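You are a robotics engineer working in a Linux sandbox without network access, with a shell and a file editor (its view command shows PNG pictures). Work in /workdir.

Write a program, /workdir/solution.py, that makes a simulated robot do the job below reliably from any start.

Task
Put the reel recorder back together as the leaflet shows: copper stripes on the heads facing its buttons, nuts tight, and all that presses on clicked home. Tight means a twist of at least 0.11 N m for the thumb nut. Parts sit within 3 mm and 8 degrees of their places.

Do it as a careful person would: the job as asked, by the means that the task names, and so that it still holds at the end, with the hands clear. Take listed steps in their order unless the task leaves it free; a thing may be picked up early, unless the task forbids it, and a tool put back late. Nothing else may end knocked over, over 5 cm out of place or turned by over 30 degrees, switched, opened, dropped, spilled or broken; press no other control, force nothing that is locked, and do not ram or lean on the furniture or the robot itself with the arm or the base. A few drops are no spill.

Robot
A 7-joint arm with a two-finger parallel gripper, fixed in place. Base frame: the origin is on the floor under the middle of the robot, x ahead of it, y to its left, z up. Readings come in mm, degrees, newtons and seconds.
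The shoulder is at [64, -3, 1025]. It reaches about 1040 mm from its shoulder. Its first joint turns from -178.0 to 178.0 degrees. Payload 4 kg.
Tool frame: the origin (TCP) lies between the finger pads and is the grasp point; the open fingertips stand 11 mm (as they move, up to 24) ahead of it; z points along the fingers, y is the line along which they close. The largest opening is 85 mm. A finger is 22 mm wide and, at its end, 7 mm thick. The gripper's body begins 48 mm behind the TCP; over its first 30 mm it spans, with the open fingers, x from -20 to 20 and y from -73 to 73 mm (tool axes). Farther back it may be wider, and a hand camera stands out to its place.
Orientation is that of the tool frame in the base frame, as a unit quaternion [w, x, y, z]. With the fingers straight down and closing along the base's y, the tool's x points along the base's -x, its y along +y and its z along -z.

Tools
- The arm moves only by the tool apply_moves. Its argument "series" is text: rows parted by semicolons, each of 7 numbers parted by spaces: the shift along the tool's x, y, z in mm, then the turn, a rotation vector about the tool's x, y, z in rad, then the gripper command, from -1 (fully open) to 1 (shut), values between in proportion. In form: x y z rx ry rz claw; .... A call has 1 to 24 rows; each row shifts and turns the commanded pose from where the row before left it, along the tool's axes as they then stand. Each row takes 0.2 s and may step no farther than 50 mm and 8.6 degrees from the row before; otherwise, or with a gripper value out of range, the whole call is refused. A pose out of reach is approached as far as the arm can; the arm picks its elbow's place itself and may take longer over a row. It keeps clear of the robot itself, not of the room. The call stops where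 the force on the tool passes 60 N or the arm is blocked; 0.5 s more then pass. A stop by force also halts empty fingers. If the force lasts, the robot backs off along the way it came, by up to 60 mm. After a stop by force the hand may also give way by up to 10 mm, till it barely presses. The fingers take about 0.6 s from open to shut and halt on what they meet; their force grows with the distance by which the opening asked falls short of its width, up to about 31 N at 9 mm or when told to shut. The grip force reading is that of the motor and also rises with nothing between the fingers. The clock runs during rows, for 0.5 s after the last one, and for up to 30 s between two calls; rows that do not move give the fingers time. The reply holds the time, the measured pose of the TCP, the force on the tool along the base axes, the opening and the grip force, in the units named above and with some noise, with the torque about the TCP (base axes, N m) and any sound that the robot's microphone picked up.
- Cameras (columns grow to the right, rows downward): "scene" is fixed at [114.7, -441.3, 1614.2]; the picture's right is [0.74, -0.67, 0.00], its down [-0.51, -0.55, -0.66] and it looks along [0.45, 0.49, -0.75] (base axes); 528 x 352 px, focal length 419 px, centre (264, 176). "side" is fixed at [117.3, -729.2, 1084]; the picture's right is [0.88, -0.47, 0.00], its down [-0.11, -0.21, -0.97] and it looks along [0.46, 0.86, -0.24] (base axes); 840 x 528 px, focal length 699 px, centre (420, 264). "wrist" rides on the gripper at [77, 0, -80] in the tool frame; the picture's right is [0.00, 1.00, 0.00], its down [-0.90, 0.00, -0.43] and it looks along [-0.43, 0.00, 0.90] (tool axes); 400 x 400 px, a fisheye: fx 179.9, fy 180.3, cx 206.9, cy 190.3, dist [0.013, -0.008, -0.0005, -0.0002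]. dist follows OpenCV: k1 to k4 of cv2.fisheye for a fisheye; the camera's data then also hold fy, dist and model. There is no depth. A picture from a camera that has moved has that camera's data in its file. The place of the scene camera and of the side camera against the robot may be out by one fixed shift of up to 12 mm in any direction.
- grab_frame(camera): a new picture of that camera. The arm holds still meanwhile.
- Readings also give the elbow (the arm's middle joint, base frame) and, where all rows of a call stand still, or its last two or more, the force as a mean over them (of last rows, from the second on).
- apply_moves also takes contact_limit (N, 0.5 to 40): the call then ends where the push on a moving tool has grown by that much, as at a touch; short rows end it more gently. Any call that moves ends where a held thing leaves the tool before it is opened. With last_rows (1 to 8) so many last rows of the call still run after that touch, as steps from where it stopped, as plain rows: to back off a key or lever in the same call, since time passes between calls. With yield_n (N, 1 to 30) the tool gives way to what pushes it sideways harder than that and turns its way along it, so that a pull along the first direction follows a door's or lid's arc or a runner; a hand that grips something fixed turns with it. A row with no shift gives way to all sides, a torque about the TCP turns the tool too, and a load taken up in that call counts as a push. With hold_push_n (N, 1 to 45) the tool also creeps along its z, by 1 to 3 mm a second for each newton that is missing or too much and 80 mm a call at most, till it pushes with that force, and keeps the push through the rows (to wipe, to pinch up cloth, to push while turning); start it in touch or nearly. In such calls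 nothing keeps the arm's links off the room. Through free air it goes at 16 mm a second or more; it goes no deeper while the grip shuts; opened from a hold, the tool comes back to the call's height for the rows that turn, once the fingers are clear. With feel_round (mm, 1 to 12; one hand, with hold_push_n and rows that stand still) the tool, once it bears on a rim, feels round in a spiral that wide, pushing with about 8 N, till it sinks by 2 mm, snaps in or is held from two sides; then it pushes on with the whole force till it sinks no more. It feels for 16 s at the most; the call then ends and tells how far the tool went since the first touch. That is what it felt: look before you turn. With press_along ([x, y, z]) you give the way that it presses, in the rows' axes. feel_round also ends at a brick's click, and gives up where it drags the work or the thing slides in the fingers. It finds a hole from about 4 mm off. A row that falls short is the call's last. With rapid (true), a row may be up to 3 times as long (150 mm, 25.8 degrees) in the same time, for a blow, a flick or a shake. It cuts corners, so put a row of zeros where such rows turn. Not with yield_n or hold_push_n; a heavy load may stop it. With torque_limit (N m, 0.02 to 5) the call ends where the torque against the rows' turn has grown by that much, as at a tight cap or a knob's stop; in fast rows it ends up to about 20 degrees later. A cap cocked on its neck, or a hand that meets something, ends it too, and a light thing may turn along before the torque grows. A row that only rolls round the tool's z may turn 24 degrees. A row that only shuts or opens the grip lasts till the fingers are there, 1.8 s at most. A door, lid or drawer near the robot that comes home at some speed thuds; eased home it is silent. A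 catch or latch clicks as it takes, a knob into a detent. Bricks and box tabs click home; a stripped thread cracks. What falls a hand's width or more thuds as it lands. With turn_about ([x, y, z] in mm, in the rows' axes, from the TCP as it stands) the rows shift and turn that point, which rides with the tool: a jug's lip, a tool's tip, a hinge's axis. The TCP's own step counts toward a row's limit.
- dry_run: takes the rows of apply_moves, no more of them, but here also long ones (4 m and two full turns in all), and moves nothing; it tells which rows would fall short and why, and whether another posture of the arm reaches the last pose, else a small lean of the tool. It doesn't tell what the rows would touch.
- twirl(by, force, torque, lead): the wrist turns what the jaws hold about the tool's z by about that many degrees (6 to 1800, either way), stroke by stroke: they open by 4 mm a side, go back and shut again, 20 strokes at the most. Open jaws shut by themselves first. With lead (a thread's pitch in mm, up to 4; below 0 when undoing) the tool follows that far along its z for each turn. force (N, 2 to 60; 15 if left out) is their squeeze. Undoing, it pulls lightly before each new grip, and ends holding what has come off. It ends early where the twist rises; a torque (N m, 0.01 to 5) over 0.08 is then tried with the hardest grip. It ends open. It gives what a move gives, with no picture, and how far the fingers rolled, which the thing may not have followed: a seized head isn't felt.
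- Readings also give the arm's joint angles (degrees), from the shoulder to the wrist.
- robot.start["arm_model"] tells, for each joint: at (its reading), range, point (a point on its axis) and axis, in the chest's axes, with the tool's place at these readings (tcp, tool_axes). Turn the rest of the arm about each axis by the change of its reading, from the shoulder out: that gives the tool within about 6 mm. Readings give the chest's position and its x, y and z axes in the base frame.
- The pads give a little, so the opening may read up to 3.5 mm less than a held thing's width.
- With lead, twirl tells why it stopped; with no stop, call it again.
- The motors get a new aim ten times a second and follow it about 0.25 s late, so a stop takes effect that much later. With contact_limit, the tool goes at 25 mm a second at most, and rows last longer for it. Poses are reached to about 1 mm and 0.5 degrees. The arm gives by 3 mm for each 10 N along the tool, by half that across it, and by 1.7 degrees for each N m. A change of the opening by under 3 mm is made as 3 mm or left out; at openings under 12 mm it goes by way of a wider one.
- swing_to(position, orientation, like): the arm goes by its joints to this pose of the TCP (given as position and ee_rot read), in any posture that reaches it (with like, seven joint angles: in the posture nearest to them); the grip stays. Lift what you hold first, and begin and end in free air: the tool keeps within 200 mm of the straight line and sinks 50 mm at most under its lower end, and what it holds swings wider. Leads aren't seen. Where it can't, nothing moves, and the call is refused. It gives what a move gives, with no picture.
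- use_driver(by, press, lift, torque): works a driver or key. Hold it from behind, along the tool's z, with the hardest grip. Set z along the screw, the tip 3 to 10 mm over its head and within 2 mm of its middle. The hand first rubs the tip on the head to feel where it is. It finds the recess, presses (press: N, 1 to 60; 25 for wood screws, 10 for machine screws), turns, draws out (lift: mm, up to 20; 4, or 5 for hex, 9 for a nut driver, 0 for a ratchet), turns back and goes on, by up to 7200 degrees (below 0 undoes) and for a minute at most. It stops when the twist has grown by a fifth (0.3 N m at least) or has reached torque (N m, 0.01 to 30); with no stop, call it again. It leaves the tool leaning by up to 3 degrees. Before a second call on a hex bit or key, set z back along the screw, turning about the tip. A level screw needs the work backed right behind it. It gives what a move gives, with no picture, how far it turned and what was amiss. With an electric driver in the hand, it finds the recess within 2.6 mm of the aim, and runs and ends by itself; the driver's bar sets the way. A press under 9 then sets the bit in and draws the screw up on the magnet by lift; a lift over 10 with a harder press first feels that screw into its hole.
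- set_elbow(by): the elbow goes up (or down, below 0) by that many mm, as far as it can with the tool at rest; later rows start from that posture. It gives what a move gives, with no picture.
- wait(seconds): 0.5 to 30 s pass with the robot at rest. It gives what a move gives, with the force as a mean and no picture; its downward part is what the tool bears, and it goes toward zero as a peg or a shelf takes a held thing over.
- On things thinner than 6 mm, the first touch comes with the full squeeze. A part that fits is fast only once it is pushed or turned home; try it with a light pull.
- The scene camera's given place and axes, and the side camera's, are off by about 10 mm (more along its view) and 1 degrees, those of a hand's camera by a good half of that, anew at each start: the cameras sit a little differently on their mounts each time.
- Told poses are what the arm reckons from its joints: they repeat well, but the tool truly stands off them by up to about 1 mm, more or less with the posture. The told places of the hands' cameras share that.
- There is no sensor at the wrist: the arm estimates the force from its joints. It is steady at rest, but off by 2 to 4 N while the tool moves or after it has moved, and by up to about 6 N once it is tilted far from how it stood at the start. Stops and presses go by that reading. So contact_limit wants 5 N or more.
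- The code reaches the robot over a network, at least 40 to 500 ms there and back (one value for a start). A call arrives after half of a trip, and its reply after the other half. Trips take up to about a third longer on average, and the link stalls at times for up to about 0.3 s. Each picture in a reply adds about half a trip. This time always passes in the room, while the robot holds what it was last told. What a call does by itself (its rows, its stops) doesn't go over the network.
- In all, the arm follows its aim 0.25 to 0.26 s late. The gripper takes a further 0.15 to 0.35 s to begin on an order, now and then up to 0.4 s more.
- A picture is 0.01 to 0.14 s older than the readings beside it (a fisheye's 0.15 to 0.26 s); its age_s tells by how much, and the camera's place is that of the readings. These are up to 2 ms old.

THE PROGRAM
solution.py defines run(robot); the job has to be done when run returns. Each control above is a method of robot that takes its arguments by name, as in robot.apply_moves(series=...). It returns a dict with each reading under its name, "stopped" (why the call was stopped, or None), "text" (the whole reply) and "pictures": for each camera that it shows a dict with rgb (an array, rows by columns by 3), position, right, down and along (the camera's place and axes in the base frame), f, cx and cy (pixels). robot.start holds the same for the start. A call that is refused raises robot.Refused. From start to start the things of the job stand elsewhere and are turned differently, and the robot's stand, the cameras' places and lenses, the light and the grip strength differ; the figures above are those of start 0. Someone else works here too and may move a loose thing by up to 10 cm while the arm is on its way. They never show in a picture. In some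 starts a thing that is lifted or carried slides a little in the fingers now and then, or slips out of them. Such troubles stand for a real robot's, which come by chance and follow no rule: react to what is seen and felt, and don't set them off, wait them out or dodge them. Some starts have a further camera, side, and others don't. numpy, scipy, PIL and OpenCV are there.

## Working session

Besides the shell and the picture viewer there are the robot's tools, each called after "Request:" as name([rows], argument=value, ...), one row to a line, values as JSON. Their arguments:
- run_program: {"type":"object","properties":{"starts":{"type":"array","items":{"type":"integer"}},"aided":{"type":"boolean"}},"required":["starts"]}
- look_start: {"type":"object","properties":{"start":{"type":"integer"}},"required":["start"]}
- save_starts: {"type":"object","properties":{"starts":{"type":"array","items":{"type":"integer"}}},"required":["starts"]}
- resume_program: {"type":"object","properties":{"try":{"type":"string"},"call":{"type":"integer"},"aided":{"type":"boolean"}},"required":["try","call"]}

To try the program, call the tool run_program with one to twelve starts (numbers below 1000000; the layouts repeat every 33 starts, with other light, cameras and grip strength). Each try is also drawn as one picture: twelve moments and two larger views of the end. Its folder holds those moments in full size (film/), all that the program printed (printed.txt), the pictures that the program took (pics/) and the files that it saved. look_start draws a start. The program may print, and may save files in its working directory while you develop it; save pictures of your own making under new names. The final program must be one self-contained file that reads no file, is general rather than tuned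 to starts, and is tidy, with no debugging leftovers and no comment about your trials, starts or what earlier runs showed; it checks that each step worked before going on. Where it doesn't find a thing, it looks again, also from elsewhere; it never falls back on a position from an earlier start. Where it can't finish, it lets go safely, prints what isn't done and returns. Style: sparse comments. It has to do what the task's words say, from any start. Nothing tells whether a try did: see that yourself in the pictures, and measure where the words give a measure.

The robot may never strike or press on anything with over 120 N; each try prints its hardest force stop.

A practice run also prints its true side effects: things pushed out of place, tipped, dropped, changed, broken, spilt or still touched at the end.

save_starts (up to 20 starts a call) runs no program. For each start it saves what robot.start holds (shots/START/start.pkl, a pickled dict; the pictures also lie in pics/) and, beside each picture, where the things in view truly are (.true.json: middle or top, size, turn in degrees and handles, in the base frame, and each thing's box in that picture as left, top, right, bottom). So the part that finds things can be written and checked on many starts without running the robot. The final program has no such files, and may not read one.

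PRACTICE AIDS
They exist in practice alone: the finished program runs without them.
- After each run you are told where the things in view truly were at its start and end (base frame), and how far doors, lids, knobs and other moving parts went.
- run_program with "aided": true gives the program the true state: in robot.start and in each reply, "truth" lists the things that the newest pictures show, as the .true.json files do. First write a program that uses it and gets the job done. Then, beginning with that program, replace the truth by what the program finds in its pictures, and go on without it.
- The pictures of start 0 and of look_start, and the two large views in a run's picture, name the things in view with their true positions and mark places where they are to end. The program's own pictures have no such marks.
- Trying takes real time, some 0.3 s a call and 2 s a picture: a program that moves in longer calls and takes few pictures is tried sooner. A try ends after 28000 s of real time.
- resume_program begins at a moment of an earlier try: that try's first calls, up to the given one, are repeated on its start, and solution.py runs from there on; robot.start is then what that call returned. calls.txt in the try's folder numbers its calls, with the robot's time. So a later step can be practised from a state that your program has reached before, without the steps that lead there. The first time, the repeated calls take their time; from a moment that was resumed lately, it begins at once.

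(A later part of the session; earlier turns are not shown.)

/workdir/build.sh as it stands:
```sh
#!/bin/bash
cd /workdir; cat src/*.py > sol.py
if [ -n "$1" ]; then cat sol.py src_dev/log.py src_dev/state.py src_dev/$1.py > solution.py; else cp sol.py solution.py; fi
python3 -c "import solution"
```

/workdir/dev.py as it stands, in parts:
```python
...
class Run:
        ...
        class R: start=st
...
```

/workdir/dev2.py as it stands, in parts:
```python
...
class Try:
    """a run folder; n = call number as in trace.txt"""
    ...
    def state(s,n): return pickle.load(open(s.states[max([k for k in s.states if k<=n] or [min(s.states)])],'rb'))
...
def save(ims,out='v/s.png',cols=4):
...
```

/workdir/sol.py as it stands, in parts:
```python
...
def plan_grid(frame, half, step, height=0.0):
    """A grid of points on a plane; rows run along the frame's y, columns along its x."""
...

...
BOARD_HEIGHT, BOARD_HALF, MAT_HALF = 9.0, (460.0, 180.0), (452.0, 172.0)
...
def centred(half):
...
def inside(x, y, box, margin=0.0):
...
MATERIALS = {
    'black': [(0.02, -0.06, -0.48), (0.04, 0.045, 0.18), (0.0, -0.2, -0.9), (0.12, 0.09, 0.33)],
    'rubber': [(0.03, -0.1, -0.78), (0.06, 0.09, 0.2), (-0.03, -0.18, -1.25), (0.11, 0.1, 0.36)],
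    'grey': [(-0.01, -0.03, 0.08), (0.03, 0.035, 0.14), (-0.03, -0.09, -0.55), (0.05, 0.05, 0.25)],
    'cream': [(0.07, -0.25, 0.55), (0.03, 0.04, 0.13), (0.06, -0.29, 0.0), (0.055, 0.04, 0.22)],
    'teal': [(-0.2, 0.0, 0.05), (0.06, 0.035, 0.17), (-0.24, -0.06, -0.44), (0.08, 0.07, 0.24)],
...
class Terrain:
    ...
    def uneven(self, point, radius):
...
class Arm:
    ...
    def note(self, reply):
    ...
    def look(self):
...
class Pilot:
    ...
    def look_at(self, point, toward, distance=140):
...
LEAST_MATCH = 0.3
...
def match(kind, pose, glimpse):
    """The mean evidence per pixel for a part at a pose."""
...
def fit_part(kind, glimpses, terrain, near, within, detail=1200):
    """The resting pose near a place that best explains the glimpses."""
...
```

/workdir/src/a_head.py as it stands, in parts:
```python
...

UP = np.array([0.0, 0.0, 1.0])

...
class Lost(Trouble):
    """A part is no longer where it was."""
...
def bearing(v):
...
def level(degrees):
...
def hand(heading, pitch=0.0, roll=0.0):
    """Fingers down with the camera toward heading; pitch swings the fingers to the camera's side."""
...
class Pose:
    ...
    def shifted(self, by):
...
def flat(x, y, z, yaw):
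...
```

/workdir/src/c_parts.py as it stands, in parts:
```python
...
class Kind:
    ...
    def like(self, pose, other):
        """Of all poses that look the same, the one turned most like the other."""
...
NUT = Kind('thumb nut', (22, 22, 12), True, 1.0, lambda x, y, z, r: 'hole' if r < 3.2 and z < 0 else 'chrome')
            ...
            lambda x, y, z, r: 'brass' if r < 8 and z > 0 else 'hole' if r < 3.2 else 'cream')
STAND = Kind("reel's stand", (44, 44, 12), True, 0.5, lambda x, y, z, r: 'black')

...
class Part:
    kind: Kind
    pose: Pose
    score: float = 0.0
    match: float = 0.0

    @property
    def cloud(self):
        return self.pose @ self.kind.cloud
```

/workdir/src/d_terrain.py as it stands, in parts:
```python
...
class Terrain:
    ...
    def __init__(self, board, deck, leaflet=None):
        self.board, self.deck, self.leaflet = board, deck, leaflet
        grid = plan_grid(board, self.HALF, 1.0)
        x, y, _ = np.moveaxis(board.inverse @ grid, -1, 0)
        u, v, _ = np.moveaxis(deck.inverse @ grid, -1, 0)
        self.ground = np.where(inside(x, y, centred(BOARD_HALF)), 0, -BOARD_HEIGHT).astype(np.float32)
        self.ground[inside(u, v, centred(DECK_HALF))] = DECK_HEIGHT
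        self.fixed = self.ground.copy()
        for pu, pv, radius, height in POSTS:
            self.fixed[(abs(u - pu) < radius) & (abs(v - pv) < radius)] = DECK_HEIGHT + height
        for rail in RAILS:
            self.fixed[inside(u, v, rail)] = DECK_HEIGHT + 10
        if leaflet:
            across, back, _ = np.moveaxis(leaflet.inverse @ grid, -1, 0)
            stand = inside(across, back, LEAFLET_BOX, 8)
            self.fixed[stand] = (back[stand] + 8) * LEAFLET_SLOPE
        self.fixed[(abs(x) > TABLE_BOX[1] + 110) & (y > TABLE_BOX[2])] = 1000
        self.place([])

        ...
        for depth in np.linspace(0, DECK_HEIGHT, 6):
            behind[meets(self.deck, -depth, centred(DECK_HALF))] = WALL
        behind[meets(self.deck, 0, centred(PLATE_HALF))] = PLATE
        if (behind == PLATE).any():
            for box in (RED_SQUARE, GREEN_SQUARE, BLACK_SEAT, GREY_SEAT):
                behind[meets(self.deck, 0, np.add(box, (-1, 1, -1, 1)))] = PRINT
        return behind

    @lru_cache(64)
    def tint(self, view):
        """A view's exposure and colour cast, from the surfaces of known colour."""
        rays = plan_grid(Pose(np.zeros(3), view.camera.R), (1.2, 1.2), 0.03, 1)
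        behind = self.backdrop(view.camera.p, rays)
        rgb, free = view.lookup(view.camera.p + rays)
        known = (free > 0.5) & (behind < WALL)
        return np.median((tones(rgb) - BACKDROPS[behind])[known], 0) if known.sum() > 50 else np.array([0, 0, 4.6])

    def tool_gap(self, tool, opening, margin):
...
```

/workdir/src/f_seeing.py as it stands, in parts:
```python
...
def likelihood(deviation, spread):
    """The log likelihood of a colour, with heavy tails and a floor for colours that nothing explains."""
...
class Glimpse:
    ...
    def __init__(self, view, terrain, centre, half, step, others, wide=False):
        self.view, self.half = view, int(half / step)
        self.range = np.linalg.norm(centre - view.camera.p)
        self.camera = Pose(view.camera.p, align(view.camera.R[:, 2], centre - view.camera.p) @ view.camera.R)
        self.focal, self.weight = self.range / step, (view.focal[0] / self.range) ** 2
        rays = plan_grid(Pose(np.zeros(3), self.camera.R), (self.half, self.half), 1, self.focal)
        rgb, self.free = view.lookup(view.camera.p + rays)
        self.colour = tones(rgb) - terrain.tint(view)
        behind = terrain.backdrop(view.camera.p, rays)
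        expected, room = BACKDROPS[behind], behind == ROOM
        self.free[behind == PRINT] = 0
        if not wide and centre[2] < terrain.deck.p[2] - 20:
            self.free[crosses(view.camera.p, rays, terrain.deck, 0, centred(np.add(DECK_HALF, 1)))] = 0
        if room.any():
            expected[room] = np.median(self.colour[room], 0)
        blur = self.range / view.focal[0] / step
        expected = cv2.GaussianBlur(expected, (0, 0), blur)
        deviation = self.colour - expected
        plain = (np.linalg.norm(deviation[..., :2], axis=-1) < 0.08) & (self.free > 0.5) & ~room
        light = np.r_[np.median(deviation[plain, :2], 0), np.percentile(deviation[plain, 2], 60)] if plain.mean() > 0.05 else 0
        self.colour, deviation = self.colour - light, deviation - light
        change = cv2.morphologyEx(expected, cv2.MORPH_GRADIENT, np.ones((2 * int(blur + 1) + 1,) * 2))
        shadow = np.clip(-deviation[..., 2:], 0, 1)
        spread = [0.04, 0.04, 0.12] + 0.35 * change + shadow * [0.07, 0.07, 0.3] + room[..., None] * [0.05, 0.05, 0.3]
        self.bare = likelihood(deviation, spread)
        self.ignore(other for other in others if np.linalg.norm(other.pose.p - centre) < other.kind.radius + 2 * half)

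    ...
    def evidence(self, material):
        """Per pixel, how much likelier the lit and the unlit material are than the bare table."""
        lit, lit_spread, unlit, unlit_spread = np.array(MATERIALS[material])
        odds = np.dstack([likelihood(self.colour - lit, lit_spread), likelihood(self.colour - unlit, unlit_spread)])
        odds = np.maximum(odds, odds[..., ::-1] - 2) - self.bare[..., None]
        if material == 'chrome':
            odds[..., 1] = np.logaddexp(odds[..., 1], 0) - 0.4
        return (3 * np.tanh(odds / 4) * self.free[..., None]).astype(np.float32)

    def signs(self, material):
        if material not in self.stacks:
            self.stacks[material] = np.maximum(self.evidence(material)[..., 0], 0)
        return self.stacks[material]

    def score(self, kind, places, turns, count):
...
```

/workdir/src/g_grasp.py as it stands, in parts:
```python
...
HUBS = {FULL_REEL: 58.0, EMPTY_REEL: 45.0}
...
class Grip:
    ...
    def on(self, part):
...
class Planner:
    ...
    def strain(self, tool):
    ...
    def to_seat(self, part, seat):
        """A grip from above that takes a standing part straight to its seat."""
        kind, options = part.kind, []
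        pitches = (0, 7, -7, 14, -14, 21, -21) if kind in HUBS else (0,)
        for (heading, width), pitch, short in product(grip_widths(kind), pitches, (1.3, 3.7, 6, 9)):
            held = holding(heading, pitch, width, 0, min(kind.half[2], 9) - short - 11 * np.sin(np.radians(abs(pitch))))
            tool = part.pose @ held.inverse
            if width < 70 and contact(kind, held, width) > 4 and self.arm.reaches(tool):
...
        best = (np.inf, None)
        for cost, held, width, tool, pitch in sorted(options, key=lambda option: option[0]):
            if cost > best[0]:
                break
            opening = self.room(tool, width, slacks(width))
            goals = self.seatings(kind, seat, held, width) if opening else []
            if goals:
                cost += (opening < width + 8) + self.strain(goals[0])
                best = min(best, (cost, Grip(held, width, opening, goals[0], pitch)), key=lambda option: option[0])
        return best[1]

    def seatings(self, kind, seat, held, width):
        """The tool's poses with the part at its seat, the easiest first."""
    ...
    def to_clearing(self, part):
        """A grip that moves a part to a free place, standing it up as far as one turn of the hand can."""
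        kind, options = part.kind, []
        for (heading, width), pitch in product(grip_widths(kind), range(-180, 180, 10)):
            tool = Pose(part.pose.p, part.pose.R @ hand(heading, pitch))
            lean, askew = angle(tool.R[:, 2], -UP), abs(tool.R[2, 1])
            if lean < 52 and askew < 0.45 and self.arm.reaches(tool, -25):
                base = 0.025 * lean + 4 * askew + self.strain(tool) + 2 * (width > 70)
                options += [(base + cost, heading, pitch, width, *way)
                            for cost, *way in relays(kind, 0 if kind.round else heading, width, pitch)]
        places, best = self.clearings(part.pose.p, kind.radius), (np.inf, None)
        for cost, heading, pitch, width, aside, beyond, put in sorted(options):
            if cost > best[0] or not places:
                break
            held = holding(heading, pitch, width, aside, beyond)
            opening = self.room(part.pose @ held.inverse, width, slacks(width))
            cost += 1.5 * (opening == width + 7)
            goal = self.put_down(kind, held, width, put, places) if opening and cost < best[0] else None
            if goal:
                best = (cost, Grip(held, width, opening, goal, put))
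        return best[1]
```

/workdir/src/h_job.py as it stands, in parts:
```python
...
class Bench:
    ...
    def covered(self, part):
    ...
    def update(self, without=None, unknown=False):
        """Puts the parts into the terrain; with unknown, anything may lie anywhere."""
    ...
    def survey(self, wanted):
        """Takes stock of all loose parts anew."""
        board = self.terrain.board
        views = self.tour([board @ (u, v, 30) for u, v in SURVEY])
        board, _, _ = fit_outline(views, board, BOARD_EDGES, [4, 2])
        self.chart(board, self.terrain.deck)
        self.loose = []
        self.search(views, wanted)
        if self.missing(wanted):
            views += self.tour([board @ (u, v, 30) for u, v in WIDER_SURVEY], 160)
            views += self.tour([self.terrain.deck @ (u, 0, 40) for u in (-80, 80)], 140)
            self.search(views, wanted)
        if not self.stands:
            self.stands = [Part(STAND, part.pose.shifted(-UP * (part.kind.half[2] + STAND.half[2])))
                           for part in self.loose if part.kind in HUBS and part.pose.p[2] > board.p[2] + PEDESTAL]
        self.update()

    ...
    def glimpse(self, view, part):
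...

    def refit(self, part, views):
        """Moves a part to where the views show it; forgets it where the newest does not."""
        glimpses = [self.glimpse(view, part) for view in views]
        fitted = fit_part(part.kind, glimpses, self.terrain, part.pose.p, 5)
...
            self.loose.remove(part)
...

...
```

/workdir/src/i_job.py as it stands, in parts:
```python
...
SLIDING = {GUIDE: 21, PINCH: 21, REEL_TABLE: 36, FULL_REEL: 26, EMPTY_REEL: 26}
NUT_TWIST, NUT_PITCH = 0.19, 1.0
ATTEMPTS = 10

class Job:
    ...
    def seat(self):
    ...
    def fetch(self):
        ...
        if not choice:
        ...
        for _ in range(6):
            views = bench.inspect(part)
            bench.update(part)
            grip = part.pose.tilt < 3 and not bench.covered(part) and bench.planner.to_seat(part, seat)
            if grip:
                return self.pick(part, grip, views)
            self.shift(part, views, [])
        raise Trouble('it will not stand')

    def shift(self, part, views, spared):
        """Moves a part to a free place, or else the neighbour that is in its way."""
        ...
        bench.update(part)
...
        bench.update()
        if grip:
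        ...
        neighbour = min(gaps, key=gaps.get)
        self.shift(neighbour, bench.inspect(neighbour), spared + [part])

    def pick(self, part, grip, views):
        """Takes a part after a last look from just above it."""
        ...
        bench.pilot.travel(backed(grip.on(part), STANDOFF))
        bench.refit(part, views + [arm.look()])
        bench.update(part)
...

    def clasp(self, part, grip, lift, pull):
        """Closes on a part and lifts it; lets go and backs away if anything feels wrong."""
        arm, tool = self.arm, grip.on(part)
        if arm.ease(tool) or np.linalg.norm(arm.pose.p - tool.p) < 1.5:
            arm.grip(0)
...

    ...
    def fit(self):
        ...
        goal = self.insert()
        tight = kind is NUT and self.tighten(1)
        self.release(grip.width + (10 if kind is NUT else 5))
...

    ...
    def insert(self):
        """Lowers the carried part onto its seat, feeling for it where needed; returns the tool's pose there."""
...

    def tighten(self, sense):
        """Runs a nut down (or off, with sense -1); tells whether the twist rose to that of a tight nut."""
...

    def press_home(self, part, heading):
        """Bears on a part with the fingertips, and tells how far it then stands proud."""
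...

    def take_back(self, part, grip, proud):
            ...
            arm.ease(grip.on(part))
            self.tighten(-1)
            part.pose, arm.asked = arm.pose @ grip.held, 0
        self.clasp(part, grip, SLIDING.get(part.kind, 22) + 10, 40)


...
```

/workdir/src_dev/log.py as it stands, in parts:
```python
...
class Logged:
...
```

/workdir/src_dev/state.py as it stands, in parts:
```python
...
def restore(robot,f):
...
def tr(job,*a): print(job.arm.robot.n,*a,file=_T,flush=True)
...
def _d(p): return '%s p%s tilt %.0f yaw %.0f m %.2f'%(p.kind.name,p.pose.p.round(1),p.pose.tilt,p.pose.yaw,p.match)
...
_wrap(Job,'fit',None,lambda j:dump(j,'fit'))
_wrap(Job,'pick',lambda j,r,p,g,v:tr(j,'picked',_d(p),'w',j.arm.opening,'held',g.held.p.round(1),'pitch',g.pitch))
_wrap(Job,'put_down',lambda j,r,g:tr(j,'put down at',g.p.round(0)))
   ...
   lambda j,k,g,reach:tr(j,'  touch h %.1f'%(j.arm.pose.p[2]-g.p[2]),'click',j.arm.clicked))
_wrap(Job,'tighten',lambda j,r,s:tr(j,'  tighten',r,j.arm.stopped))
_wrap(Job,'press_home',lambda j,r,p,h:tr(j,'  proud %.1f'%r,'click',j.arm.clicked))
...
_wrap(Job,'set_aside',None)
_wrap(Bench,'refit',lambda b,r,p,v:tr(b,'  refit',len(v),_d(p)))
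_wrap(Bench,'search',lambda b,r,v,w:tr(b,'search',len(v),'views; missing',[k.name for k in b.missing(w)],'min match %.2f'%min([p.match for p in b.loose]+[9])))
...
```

View /workdir/v/s.png

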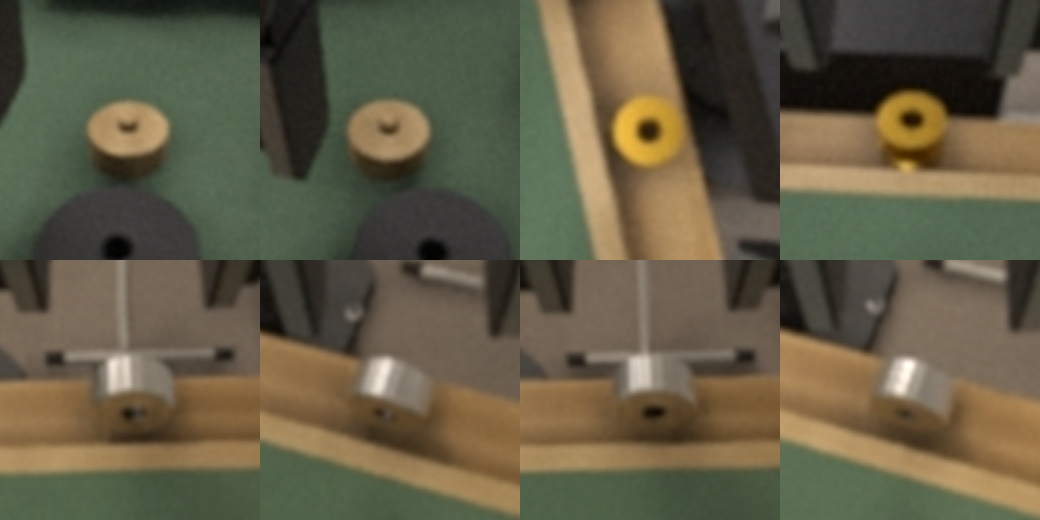

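```bash
cd /workdir && python3 - <<'E'
from dev2 import *
for d,ns in (('016_start5',(408,442)),):
    t=Try(d)
    for n in range(*ns):
        r=t.log[n][2]
        if 'ee_rot' in r:
            w,x,y,z=r['ee_rot']; R=Rotation.from_quat([x,y,z,w]).as_matrix()
            print(n,'yaw %.1f'%bearing(R[:,0]),r['gripper_width'],[(q['name'][:4],q['yaw'],q['centre'][2],q['tilt']) for q in r.get('truth',[]) if 'tape reel' in q['name']]) if r['gripper_width']>30 else 0
for d in ('016_start14','016_start24'):
    os.system("grep -v refit runs/%s/trace.txt | grep -E 'touch|entered|proud|!!|put down' | tr -s ' ' | sed -e 's/entered//;s/click//g;s/F \\[.*//' | cut -d' ' -f2- | tr '\\n' ';' | cut -c1-2500"%d)
E
```

```text
touch h 7.7  False; True h -0.5 [ 0.3 -0.6]  True ;touch h 6.8  False; True h -0.9 [ 0.5 -1.1]  True ;put down at [461. 448. 782.];touch h 7.5  False; True h 0.2 [ 0.1 -1.7]  True ;touch h -0.6  False; True h -0.6 [ 0.2 -0.2]  False ;proud -0.6  False;touch h -0.3  False; True h -0.3 [0.7 0.1]  False ;proud -0.7  False;touch h 0.5  False; True h 0.5 [0.5 0.2]  False ;proud -0.7  False;touch h 6.5  False; True h 5.8 [ 0.2 -0.2]  False ;proud -0.7  False;touch h 6.3  False; True h 5.5 [ 0.6 -0.3]  False ;proud -0.7  False;touch h 3.4  False; True h 2.6 [-0. -0.1]  False ;proud -0.6  False;put down at [450. 457. 775.];touch h 0.3  False; True h 0.3 [0.6 0.3]  False ;proud -0.5  False;touch h 0.2  False; True h 0.2 [ 0.4 -0.2]  False ;proud -0.5  False;touch h -0.1  False; True h -0.1 [1. 0.4]  False ;proud -0.7  False;touch h -0.5  False; True h -0.5 [ 0.1 -0.4]  False ;proud -0.5  False;touch h 1.9  False; True h 0.6 [ 0.3 -0.2]  True ;touch h 1.8  False; True h 0.2 [ 0.5 -0.3]  True ;put down at [ 454. -112. 777.];touch h 8.2  False; False h 7.9 [-0.5 0.4]  False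 ;touch h 1.6  False; True h 0.3 [ 0. -0.8]  True ;put down at [ 447. -157. 777.];touch h 1.6  False; True h -0.0 [-0.3 -0.1]  True ;touch h 2.6  False; True h 1.3 [ 0.6 -1. ]  False ;proud -0.1  True;touch h 2.1  False; True h 0.1 [-0.1 -0. ]  True ;
!! fetch Lost the erase head is no longer where it lay;touch h 6.9  False; True h -0.9 [ 0.1 -0.6]  True ;touch h 7.8  False; True h 0.3 [-0.3 -0.6]  True ;put down at [597. 27. 780.];touch h 8.2  False; True h 0.2 [-1.5 -1.2]  True ;touch h 0.1  False; True h 0.1 [0.5 0.5]  False ;proud -0.9  False;touch h 0.4  False; True h 0.4 [-0. 0.4]  False ;proud -0.8  False;put down at [ 89. -418. 777.];touch h 0.0  False; True h 0.0 [0.4 0.4]  False ;proud -0.7  False;touch h 5.3  False; True h 4.4 [-0.3 -0.1]  False ;proud -0.8  False;touch h 6.1  False; True h 5.3 [0.6 0.7]  False ;proud -0.9  False;touch h 6.7  False; True h 5.7 [0.4 1. ]  False ;proud -1.1  False;put down at [608. 16. 775.];touch h 0.9  False; True h 0.9 [ 0.6 -0.1]  False ;proud -0.6  False;put down at [ 122. -520. 775.];touch h -0.5  False; True h -0.5 [-0.2 0. ]  False ;proud -0.6  False;touch h 0.1  False; True h 0.1 [-0. 0.1]  False ;proud -0.6  False;touch h 0.5  False; True h 0.5 [-0.4 -0.1]  False ;proud -0.8  False;touch h 1.2  False; True h 1.3 [-1.1 -0.2]  False ;proud -0.6  True;touch h 1.6  False; True h 0.2 [ 0.6 -0.4]  True ;touch h 7.6  False; False h 7.9 [ 1.8 -1.2]  False ;touch h 1.6  False; True h 0.1 [-0.3 0.6]  True ;put down at [542. 15. 777.];touch h 7.5  False; False h 7.4 [-0.9 -1.2]  False ;touch h 7.7  False; True h -0.0 [-0.9 -0.9]  True ;touch h 2.4  False; True h 1.4 [0.3 0.3]  True ;touch h 1.8  False; True h 0.6 [0.6 0.3]  True ;
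410 yaw 26.0 66.0 [('full', -76.0, 755.0, 0), ('empt', -90.0, 767.0, 0)]
412 yaw 26.6 66.0 [('full', -76.0, 755.0, 0), ('empt', -90.0, 767.0, 0)]
413 yaw 26.6 66.0 [('full', -76.0, 755.0, 0), ('empt', -90.0, 767.0, 0)]
414 yaw 27.0 56.4 [('full', -76.0, 755.0, 0), ('empt', -90.0, 767.0, 0)]
415 yaw 27.0 56.4 [('full', -76.0, 768.0, 0), ('empt', -90.0, 767.0, 0)]
416 yaw 15.4 56.4 [('full', -87.0, 881.0, 1), ('empt', -90.0, 767.0, 0)]
418 yaw 14.9 56.4 [('full', -88.0, 879.0, 0), ('empt', -90.0, 767.0, 0)]
419 yaw 15.4 56.4 [('full', -87.0, 840.0, 0), ('empt', -90.0, 767.0, 0)]
420 yaw 15.4 63.6 [('full', -87.0, 840.0, 0), ('empt', -90.0, 767.0, 0)]
421 yaw 15.4 63.6 [('full', -87.0, 840.0, 0), ('empt', -90.0, 767.0, 0)]
422 yaw 15.4 63.6 [('full', -87.0, 840.0, 0), ('empt', -90.0, 767.0, 0)]
423 yaw 15.5 63.6 [('full', -87.0, 840.0, 0), ('empt', -90.0, 767.0, 0)]
429 yaw -15.4 59.5 [('full', -87.0, 840.0, 0), ('empt', -90.0, 767.0, 0)]
431 yaw -13.4 59.5 [('full', -87.0, 840.0, 0), ('empt', -90.0, 767.0, 0)]
432 yaw -13.6 59.5 [('full', -87.0, 840.0, 0), ('empt', -90.0, 767.0, 0)]
433 yaw -13.6 44.9 [('full', -87.0, 840.0, 0), ('empt', -90.0, 767.0, 0)]
434 yaw -13.6 44.9 [('full', -87.0, 840.0, 0), ('empt', -90.0, 781.0, 0)]
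435 yaw -14.5 42.8 [('full', -87.0, 840.0, 0), ('empt', -81.0, 879.0, 0)]
437 yaw -14.5 42.8 [('full', -87.0, 840.0, 0), ('empt', -81.0, 877.0, 0)]
438 yaw -14.9 42.8 [('full', -87.0, 840.0, 0), ('empt', -81.0, 840.0, 0)]
439 yaw -14.9 49.6 [('full', -87.0, 840.0, 0), ('empt', -81.0, 840.0, 0)]
440 yaw -14.9 49.6 [('full', -87.0, 840.0, 0), ('empt', -81.0, 840.0, 0)]
441 yaw -14.9 49.6 [('full', -87.0, 840.0, 0), ('empt', -81.0, 840.0, 0)]
```

```bash
cd /workdir && grep -l -i crack runs/016*/calls_full.txt; python3 - <<'E'
def sub(f,a,b,n=1):
    s=open(f).read(); assert a in s,(f,a); open(f,'w').write(s.replace(a,b,n))
f='src/c_parts.py'
sub(f,'(44, 44, 12), True, 0.5, lambda x, y, z, r: \'black\')','(29, 29, 17), True, 0.5, lambda x, y, z, r: \'cream\')')
sub(f,"    match: float = 0.0\n","    match: float = 0.0\n    views: tuple = ()\n")
f='src/h_job.py'
sub(f,"part.pose.shifted(-UP * (part.kind.half[2] + STAND.half[2]))","flat(*part.pose.p[:2], board.p[2] + STAND.half[2], 0)")
s=open(f).read(); i=s.index("    def refit(")
open(f,'w').write(s[:i]+'''    def refit(self, part, view):
        """Moves a part to where its close views show it; forgets it where this new one does not."""
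        part.views = part.views[-4:] + (view,)
        glimpses = [self.glimpse(view, part) for view in part.views]
        fitted = fit_part(part.kind, glimpses, self.terrain, part.pose.p, 5)
        if fitted.match < LEAST_MATCH or match(part.kind, fitted.pose, glimpses[-1]) < -0.3:
            self.loose.remove(part)
            raise Lost('the %s is no longer where it lay' % part.kind.name, part.pose.p)
        part.pose, part.match = part.kind.like(fitted.pose, part.pose), fitted.match

    def inspect(self, part):
        """Looks closely at a part, from several sides unless it plainly stands on even ground."""
        out, doubted = bearing(part.pose.p - self.arm.shoulder), part.pose.tilt > 1
        for aside in (60, -60, 180):
            toward = UP + 0.6 * level(out + aside)
            if part.pose.tilt > 55:
                toward = UP + 0.85 * np.sign(aside) * part.pose.R[:, 2]
            self.update()
            with suppress(NoView):
                self.refit(part, self.pilot.look_at(part.pose.p, toward if aside != 180 else UP, 135 + part.kind.radius / 2))
                doubted |= part.pose.tilt > 1 or part.match < 1.2 or self.terrain.uneven(part.pose.p, part.kind.radius + 3)
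                if not doubted:
                    break
        self.update(part)
''')
f='src/i_job.py'
sub(f,"""            views = bench.inspect(part)
            bench.update(part)
""","""            bench.inspect(part)
""")
sub(f,"self.pick(part, grip, views)","self.pick(part, grip)",9)
sub(f,"self.shift(part, views, [])","self.shift(part, [])")
sub(f,"def shift(self, part, views, spared):","def shift(self, part, spared):")
sub(f,"""        bench.update(part)
        grip = not bench.covered(part) and bench.planner.to_clearing(part)
        bench.update()
""","""        grip = not bench.covered(part) and bench.planner.to_clearing(part)
""")
sub(f,"        self.shift(neighbour, bench.inspect(neighbour), spared + [part])","        bench.inspect(neighbour)\n        self.shift(neighbour, spared + [part])")
sub(f,"def pick(self, part, grip, views):","def pick(self, part, grip):")
sub(f,"bench.refit(part, views + [arm.look()])","bench.refit(part, arm.look())")
sub(f,"        arm, tool = self.arm, grip.on(part)\n","        arm, tool, part.views = self.arm, grip.on(part), ()\n")
f='src/g_grasp.py'
sub(f,"""                options.append((0.5 * short + 0.2 * abs(pitch) + self.strain(tool), held, width, tool, pitch))""",
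"""                cost = 0.5 * short + 0.2 * abs(pitch) + self.strain(tool) + 3 * (kind in HUBS and heading % 90 > 0)
                options.append((cost, held, width, tool, pitch))""")
sub(f,"self.strain(tool) + 2 * (width > 70)","self.strain(tool) + 2 * (width > 70 or kind in HUBS and heading % 90 > 0)")
f='src_dev/state.py'
sub(f,"lambda j,r,p,g,v:","lambda j,r,p,g:")
sub(f,"tr(b,'  refit',len(v),_d(p))","tr(b,'  refit',len(p.views),_d(p))")
E
cat > src_dev/x4.py <<'E'

def run(robot):
    robot=Logged(robot); robot.n=209; job=restore(robot,'/workdir/runs/013_start14/state_209_thumb_nut.pkl'); arm=job.arm
    def show(tag):
        r=robot.log[-1][2]; nut=[t for t in r.get('truth',[]) if 'nut' in t['name'] and t['centre'][2]>800]
        print(tag,r['torque'][2],r.get('fingers rolled'),r.get('heard',''),(arm.stopped or '')[:90],[(t['yaw'],t['centre'][2]) for t in nut])
    def peek(): arm.look(); r=robot.log[-1][2]; print('   nut',[(t['yaw'],t['centre'][2]) for t in r.get('truth',[]) if 'nut' in t['name'] and t['centre'][2]>800])
    try:
        part,grip=job.carried; grip.goal=job.bench.planner.seatings(NUT,job.seat(),grip.held,grip.width)[0]
        job.insert(); job.tighten(1); show('tight'); peek()
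        for tq in (.08,.11,.14,.17,.2):
            arm.note(robot.twirl(by=-8,torque=tq)); show('undo %.2f'%tq); peek()
            if not arm.stopped: break
        for tq in (.12,.19,.26,.33,.42,.55):
            arm.note(robot.twirl(by=120,torque=tq,lead=1)); show('do %.2f'%tq); peek()
    finally:
        robot.save()
E
./build.sh x4
```

```text
(no output)
```

Request:
resume_program(try="013_start14", call=209, aided=true)

```text
start 14: the program ran to its end; ended at 736 s after 29 calls; force stops 0; side effects: none; picture: runs/017_start14/film.png
truly, at the start (base frame, mm): reel recorder deck middle [573.0, 177.0, 804.0], turned -90.0 degrees; reel table middle [718.0, 605.0, 754.0], turned -22.0 degrees; full tape reel middle [640.0, 432.0, 767.0], turned -90.0 degrees; guide roller middle [350.0, 390.0, 746.0], turned 54.0 degrees; reel table middle [690.0, -186.0, 754.0], turned -77.0 degrees; empty tape reel middle [636.0, -78.0, 767.0], turned -90.0 degrees; guide roller middle [421.0, -112.0, 755.0], turned 118.0 degrees; pinch roller middle [437.0, -267.0, 755.0], turned 159.0 degrees; reel keeper middle [380.0, 578.0, 759.0], turned 133.0 degrees; control knob middle [375.0, 531.0, 757.0], turned -174.0 degrees; reel keeper middle [436.0, -169.0, 759.0], turned 24.0 degrees; control knob middle [410.0, 624.0, 757.0], turned 155.0 degrees; thumb nut middle [350.0, 324.0, 746.0], turned 37.0 degrees; thumb nut middle [377.0, -7.0, 755.0], turned 109.0 degrees; thumb nut middle [401.0, 100.0, 755.0], turned 63.0 degrees; erase head middle [549.0, 470.0, 759.0], turned 52.0 degrees
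truly, at the end (base frame, mm): reel recorder deck middle [573.0, 178.0, 804.0], turned -90.0 degrees; reel table middle [719.0, 605.0, 754.0], turned -22.0 degrees; full tape reel middle [640.0, 432.0, 767.0], turned -90.0 degrees; guide roller middle [532.0, 293.0, 834.0], turned 97.0 degrees; reel table middle [690.0, -186.0, 754.0], turned -77.0 degrees; empty tape reel middle [636.0, -78.0, 767.0], turned -90.0 degrees; guide roller middle [529.0, 63.0, 834.0], turned 148.0 degrees; pinch roller middle [513.0, 118.0, 834.0], turned -154.0 degrees; reel keeper middle [380.0, 578.0, 759.0], turned 133.0 degrees; control knob middle [375.0, 531.0, 757.0], turned -174.0 degrees; reel keeper middle [436.0, -168.0, 759.0], turned 24.0 degrees; control knob middle [410.0, 624.0, 757.0], turned 155.0 degrees; thumb nut middle [531.0, 293.0, 847.0], turned 179.0 degrees; thumb nut middle [377.0, -7.0, 755.0], turned 109.0 degrees; thumb nut middle [401.0, 100.0, 755.0], turned 63.0 degrees; head cover middle [524.0, 193.0, 838.0], turned 89.0 degrees
tight 0.04 251.0  the twist at the wrist rose to the torque asked for [(-174.0, 847.0)]
   nut [(-174.0, 847.0)]
undo 0.08 0.02 0.0  the twist at the wrist rose to the torque asked for [(-172.0, 847.0)]
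   nut [(-172.0, 847.0)]
undo 0.11 -0.05 0.0  the twist at the wrist rose to the torque asked for [(-168.0, 847.0)]
   nut [(-168.0, 847.0)]
undo 0.14 0.1 -8.0   [(-161.0, 847.0)]
   nut [(-161.0, 847.0)]
do 0.12 -0.07 2.0  the twist at the wrist rose to the torque asked for [(-170.0, 847.0)]
   nut [(-170.0, 847.0)]
do 0.19 0.02 2.0  the twist at the wrist rose to the torque asked for [(-177.0, 847.0)]
   nut [(-177.0, 847.0)]
do 0.26 -0.02 2.0  the twist at the wrist rose to the torque asked for [(179.0, 847.0)]
   nut [(179.0, 847.0)]
do 0.33 0.02 120.0   [(179.0, 847.0)]
   nut [(179.0, 847.0)]
do 0.42 0.1 120.0   [(179.0, 847.0)]
   nut [(179.0, 847.0)]
do 0.55 0.13 120.0   [(179.0, 847.0)]
   nut [(179.0, 847.0)]
real 753 s, in calls 752 s
```

```bash
cd /workdir
python3 - <<'E'
def sub(f,a,b,n=1):
    s=open(f).read(); assert a in s,(f,a); open(f,'w').write(s.replace(a,b,n))
f='src/i_job.py'
sub(f,"NUT_TWIST, NUT_PITCH = 0.19, 1.0\n","# The twists asked for in turn; the lower one is for fingers that slip short of the higher.\nNUT_TWISTS, NUT_PITCH = (0.19, 0.19, 0.19, 0.15, 0.15), 1.0\n")
sub(f,"self.tighten(1)","self.tighten()")
s=open(f).read(); i=s.index("    def tighten("); j=s.index("    def press_home(")
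open(f,'w').write(s[:i]+'''    def tighten(self):
        """Runs a nut down; tells whether the twist rose to that of a tight one."""
        arm = self.arm
        for twist in NUT_TWISTS:
            arm.note(arm.robot.twirl(by=1800, lead=NUT_PITCH, torque=twist))
            if 'torque asked' in (arm.stopped or ''):
                return True
        return False

    def unscrew(self):
        arm = self.arm
        for _ in range(4):
            arm.note(arm.robot.twirl(by=-1800, lead=-NUT_PITCH, torque=0.4))
            if arm.stopped:
                break
        arm.asked = 0

'''+s[j:])
sub(f,"""            self.tighten(-1)
            part.pose, arm.asked = arm.pose @ grip.held, 0
""","""            self.unscrew()
            part.pose = arm.pose @ grip.held
""")
sub('src_dev/state.py',"lambda j,r,s:tr(j,'  tighten'","lambda j,r:tr(j,'  tighten'")
E
cat > rep.py <<'E'
"""summary of the runs with this prefix: true end errors and troubles"""
from dev2 import *
import re
TN={'full reel':'full tape reel','empty reel':'empty tape reel','knob':'control knob','red cap':'red button cap','green cap':'green button cap'}
for d in sorted(glob.glob('runs/%s_start*'%sys.argv[1]),key=lambda d:int(d.split('start')[1])):
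    T=open(d+'/trace.txt').read(); P=open(d+'/printed.txt').read()
    touch=[float(x) for x in re.findall(r'proud (-?[\d.]+)',T)]
    print(d[5:],'DONE' if 'is together' in P else 'FAIL','calls',T.splitlines()[-1].split()[0],'moves',T.count('put down'),'noentry',T.count('entered False'),'back',T.count('taken back'),'proud %.1f..%.1f'%(min(touch+[9]),max(touch+[-9])),'trouble',P.count('trying again'),'slips',P.count('slipped'),
      'minmatch',min(re.findall(r'picked.* m ([\d.]+)',T)+['9']),re.findall(r"missing (\[.+?\])",T)[:2] or '',re.findall('real \d+',P))
E
./build.sh full
```

```text
(no output)
```

Request:
run_program(starts=[0,1,2,3,4,6,7,8,9,10,11,12], aided=true)

```text
start 0: the simulator could not run this start; take another

start 1: the simulator could not run this start; take another

start 2: the simulator could not run this start; take another

start 3: the simulator could not run this start; take another

start 4: the simulator could not run this start; take another

start 6: the simulator could not run this start; take another

start 7: the program did not end by itself; ended at 84 s after 51 calls; force stops 0; side effects: none; picture: runs/018_start7/film.png
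truly, at the start (base frame, mm): reel recorder deck middle [420.0, 100.0, 804.0], turned -90.0 degrees; reel table middle [537.0, 535.0, 754.0], turned -139.0 degrees; full tape reel middle [485.0, 355.0, 767.0], turned -90.0 degrees; guide roller middle [276.0, 174.0, 755.0], turned 157.0 degrees; reel table middle [468.0, -109.0, 754.0], turned 90.0 degrees; empty tape reel middle [485.0, -155.0, 767.0], turned -90.0 degrees; guide roller middle [390.0, -350.0, 755.0], turned -149.0 degrees; pinch roller middle [270.0, -90.0, 755.0], turned 84.0 degrees; reel keeper middle [418.0, 574.0, 750.0], turned 47.0 degrees; control knob middle [235.0, 400.0, 757.0], turned 87.0 degrees; reel keeper middle [391.0, -311.0, 759.0], turned -15.0 degrees; control knob middle [199.0, 353.0, 753.0], turned -171.0 degrees; thumb nut middle [247.0, 545.0, 755.0], turned 55.0 degrees; thumb nut middle [271.0, -321.0, 755.0], turned 55.0 degrees; thumb nut middle [223.0, -144.0, 755.0], turned -98.0 degrees; erase head middle [227.0, 153.0, 759.0], turned 59.0 degrees
truly, at the end (base frame, mm): reel recorder deck middle [420.0, 100.0, 804.0], turned -90.0 degrees; reel table middle [537.0, 535.0, 754.0], turned -139.0 degrees; full tape reel middle [485.0, 355.0, 767.0], turned -90.0 degrees; guide roller middle [276.0, 174.0, 755.0], turned 157.0 degrees; reel table middle [468.0, -109.0, 754.0], turned 90.0 degrees; empty tape reel middle [485.0, -155.0, 767.0], turned -90.0 degrees; guide roller middle [390.0, -350.0, 755.0], turned -149.0 degrees; pinch roller middle [270.0, -90.0, 755.0], turned 84.0 degrees; reel keeper middle [418.0, 574.0, 750.0], turned 47.0 degrees; control knob middle [235.0, 400.0, 757.0], turned 87.0 degrees; reel keeper middle [391.0, -311.0,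 759.0], turned -15.0 degrees; control knob middle [199.0, 353.0, 753.0], turned -171.0 degrees; thumb nut middle [247.0, 545.0, 755.0], turned 55.0 degrees; thumb nut middle [271.0, -321.0, 755.0], turned 55.0 degrees; thumb nut middle [223.0, -144.0, 755.0], turned -98.0 degrees; erase head middle [227.0, 153.0, 759.0], turned 59.0 degrees

start 8: the simulator could not run this start; take another

start 9: the simulator could not run this start; take another

start 10: the simulator could not run this start; take another

start 11: the simulator could not run this start; take another

start 12: the simulator could not run this start; take another
```

```bash
cd /workdir; ls -d runs/018*; ls runs/018_start7 | head -20; cat runs/018_start7/printed.txt | tail -5; cat runs/018_start7/trace.txt; tail -3 runs/018_start7/calls_full.txt | cut -c1-200; free -m; df -h /workdir /tmp | cat; nproc; cat /sys/fs/cgroup/memory.max /sys/fs/cgroup/memory.peak /sys/fs/cgroup/memory.events 2>/dev/null; ps aux --sort=-rss | head -5 | cut -c1-150
```

```text
runs/018_start0
runs/018_start1
runs/018_start10
runs/018_start11
runs/018_start12
runs/018_start2
runs/018_start3
runs/018_start4
runs/018_start6
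runs/018_start7
runs/018_start8
runs/018_start9
calls.txt
calls_full.txt
film
film.png
pics
printed.txt
solution.py
trace.txt
27 calibrated [ 2.5 -2.9 -2.3  0.6 -0.  -0.8 -0.4  0.4 -1.3 -0.1] [419.8 100.2 824.2] -90.13
49 grab_frame {'camera': 'wrist'}
50 apply_moves {'series': 6} t 84.2 p [445.6, 539.3, 859.8] F [-0.9, 1.2, 2.6] w 85.2 j [60, 60, -14, 47, 36, 79, -117]   
51 grab_frame {'camera': 'wrist'}
               total        used        free      shared  buff/cache   available
Mem:            3984         286        3780          13          82        3697
Swap:              0           0           0
Filesystem      Size  Used Avail Use% Mounted on
/dev/vda        252G  2.1G   80G   3% /
/dev/vda        252G  2.1G   80G   3% /
2
USER       PID %CPU %MEM    VSZ   RSS TTY      STAT START   TIME COMMAND
root         1  0.3  0.3  65500 13764 ?        S<Ll 04:02   0:48 /process_api --firecracker-init --addr 0.0.0.0:2024 --max-ws-buffer-size 32768 --bloc
agent    17957  0.0  0.1   7112  4220 ?        R    07:50   0:00 ps aux --sort=-rss
agent    17959  0.0  0.0   7696  3344 ?        S    07:50   0:00 cut -c1-150
```

```bash
cd /workdir
python3 - <<'E'
def sub(f,a,b,n=1):
    s=open(f).read(); assert a in s,(f,a); open(f,'w').write(s.replace(a,b,n))
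f='src/d_terrain.py'
sub(f,"""        grid = plan_grid(board, self.HALF, 1.0)
        x, y, _ = np.moveaxis(board.inverse @ grid, -1, 0)
        u, v, _ = np.moveaxis(deck.inverse @ grid, -1, 0)
""","""        x, y = np.meshgrid(*[np.arange(-half, half + 1, dtype=np.float32) for half in self.HALF], sparse=True)

        def seen_from(frame):
            shift = frame.inverse @ board
            return [x * a + y * b + c for a, b, c in np.c_[shift.R[:2, :2], shift.p[:2]].astype(np.float32)]

        u, v = seen_from(deck)
""")
sub(f,"across, back, _ = np.moveaxis(leaflet.inverse @ grid, -1, 0)","across, back = seen_from(leaflet)")
sub(f,"    @lru_cache(64)\n    def tint","    def tint")
sub(f,"np.array([0, 0, 4.6])","np.float32([0, 0, 4.6])")
sub(f,"np.where(inside(x, y, centred(BOARD_HALF)), 0, -BOARD_HEIGHT).astype(np.float32)","np.float32(-BOARD_HEIGHT) * ~inside(x, y, centred(BOARD_HALF))")
f='src/f_seeing.py'
sub(f,"""        if material not in self.stacks:
            self.stacks[material] = np.maximum(self.evidence(material)[..., 0], 0)
        return self.stacks[material]
""","""        return np.maximum(self.evidence(material)[..., 0], 0)
""")
sub(f,"        self.colour, deviation = self.colour - light, deviation - light\n","        self.colour, deviation = np.float32(self.colour - light), deviation - light\n")
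sub(f,"self.bare = likelihood(deviation, spread)","self.bare = np.float32(likelihood(deviation, spread))")
sub(f,"np.array(MATERIALS[material])","np.float32(MATERIALS[material])")
sub(f,"        return (3 * np.tanh(odds / 4) * self.free[..., None]).astype(np.float32)","        return 3 * np.tanh(odds / 4) * self.free[..., None]")
sub('src/a_head.py',"UP = np.array","cv2.setNumThreads(1)\nUP = np.array")
E
./build.sh full; OMP_NUM_THREADS=1 python3 mem.py;  python3 mem.py | tail -1; python3 - <<'E'
import resource
import numpy,cv2; from scipy import ndimage,optimize; from scipy.spatial.transform import Rotation
print(resource.getrusage(0).ru_maxrss//1024)
E
```

```text
import 93 MB peak; now 93 cpu 0
terrain 200 MB peak; now 152 cpu 1
views 200 MB peak; now 165 cpu 1
search 252 MB peak; now 215 cpu 19
19
board 252 MB peak; now 216 cpu 19
deck 252 MB peak; now 216 cpu 20
leaflet 252 MB peak; now 216 cpu 20
leaflet 252 MB peak; now 217 cpu 20
90
```

```bash
cd /workdir && sed -i '/cv2.setNumThreads/d' src/a_head.py && ./build.sh full && rm -rf runs/018_start*/pics && (nohup sh -c 'for i in $(seq 1 400); do free -m | sed -n 2p; sleep 10; done' > v/mem.log 2>&1 &) ; echo ok
```

```text
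ok
```

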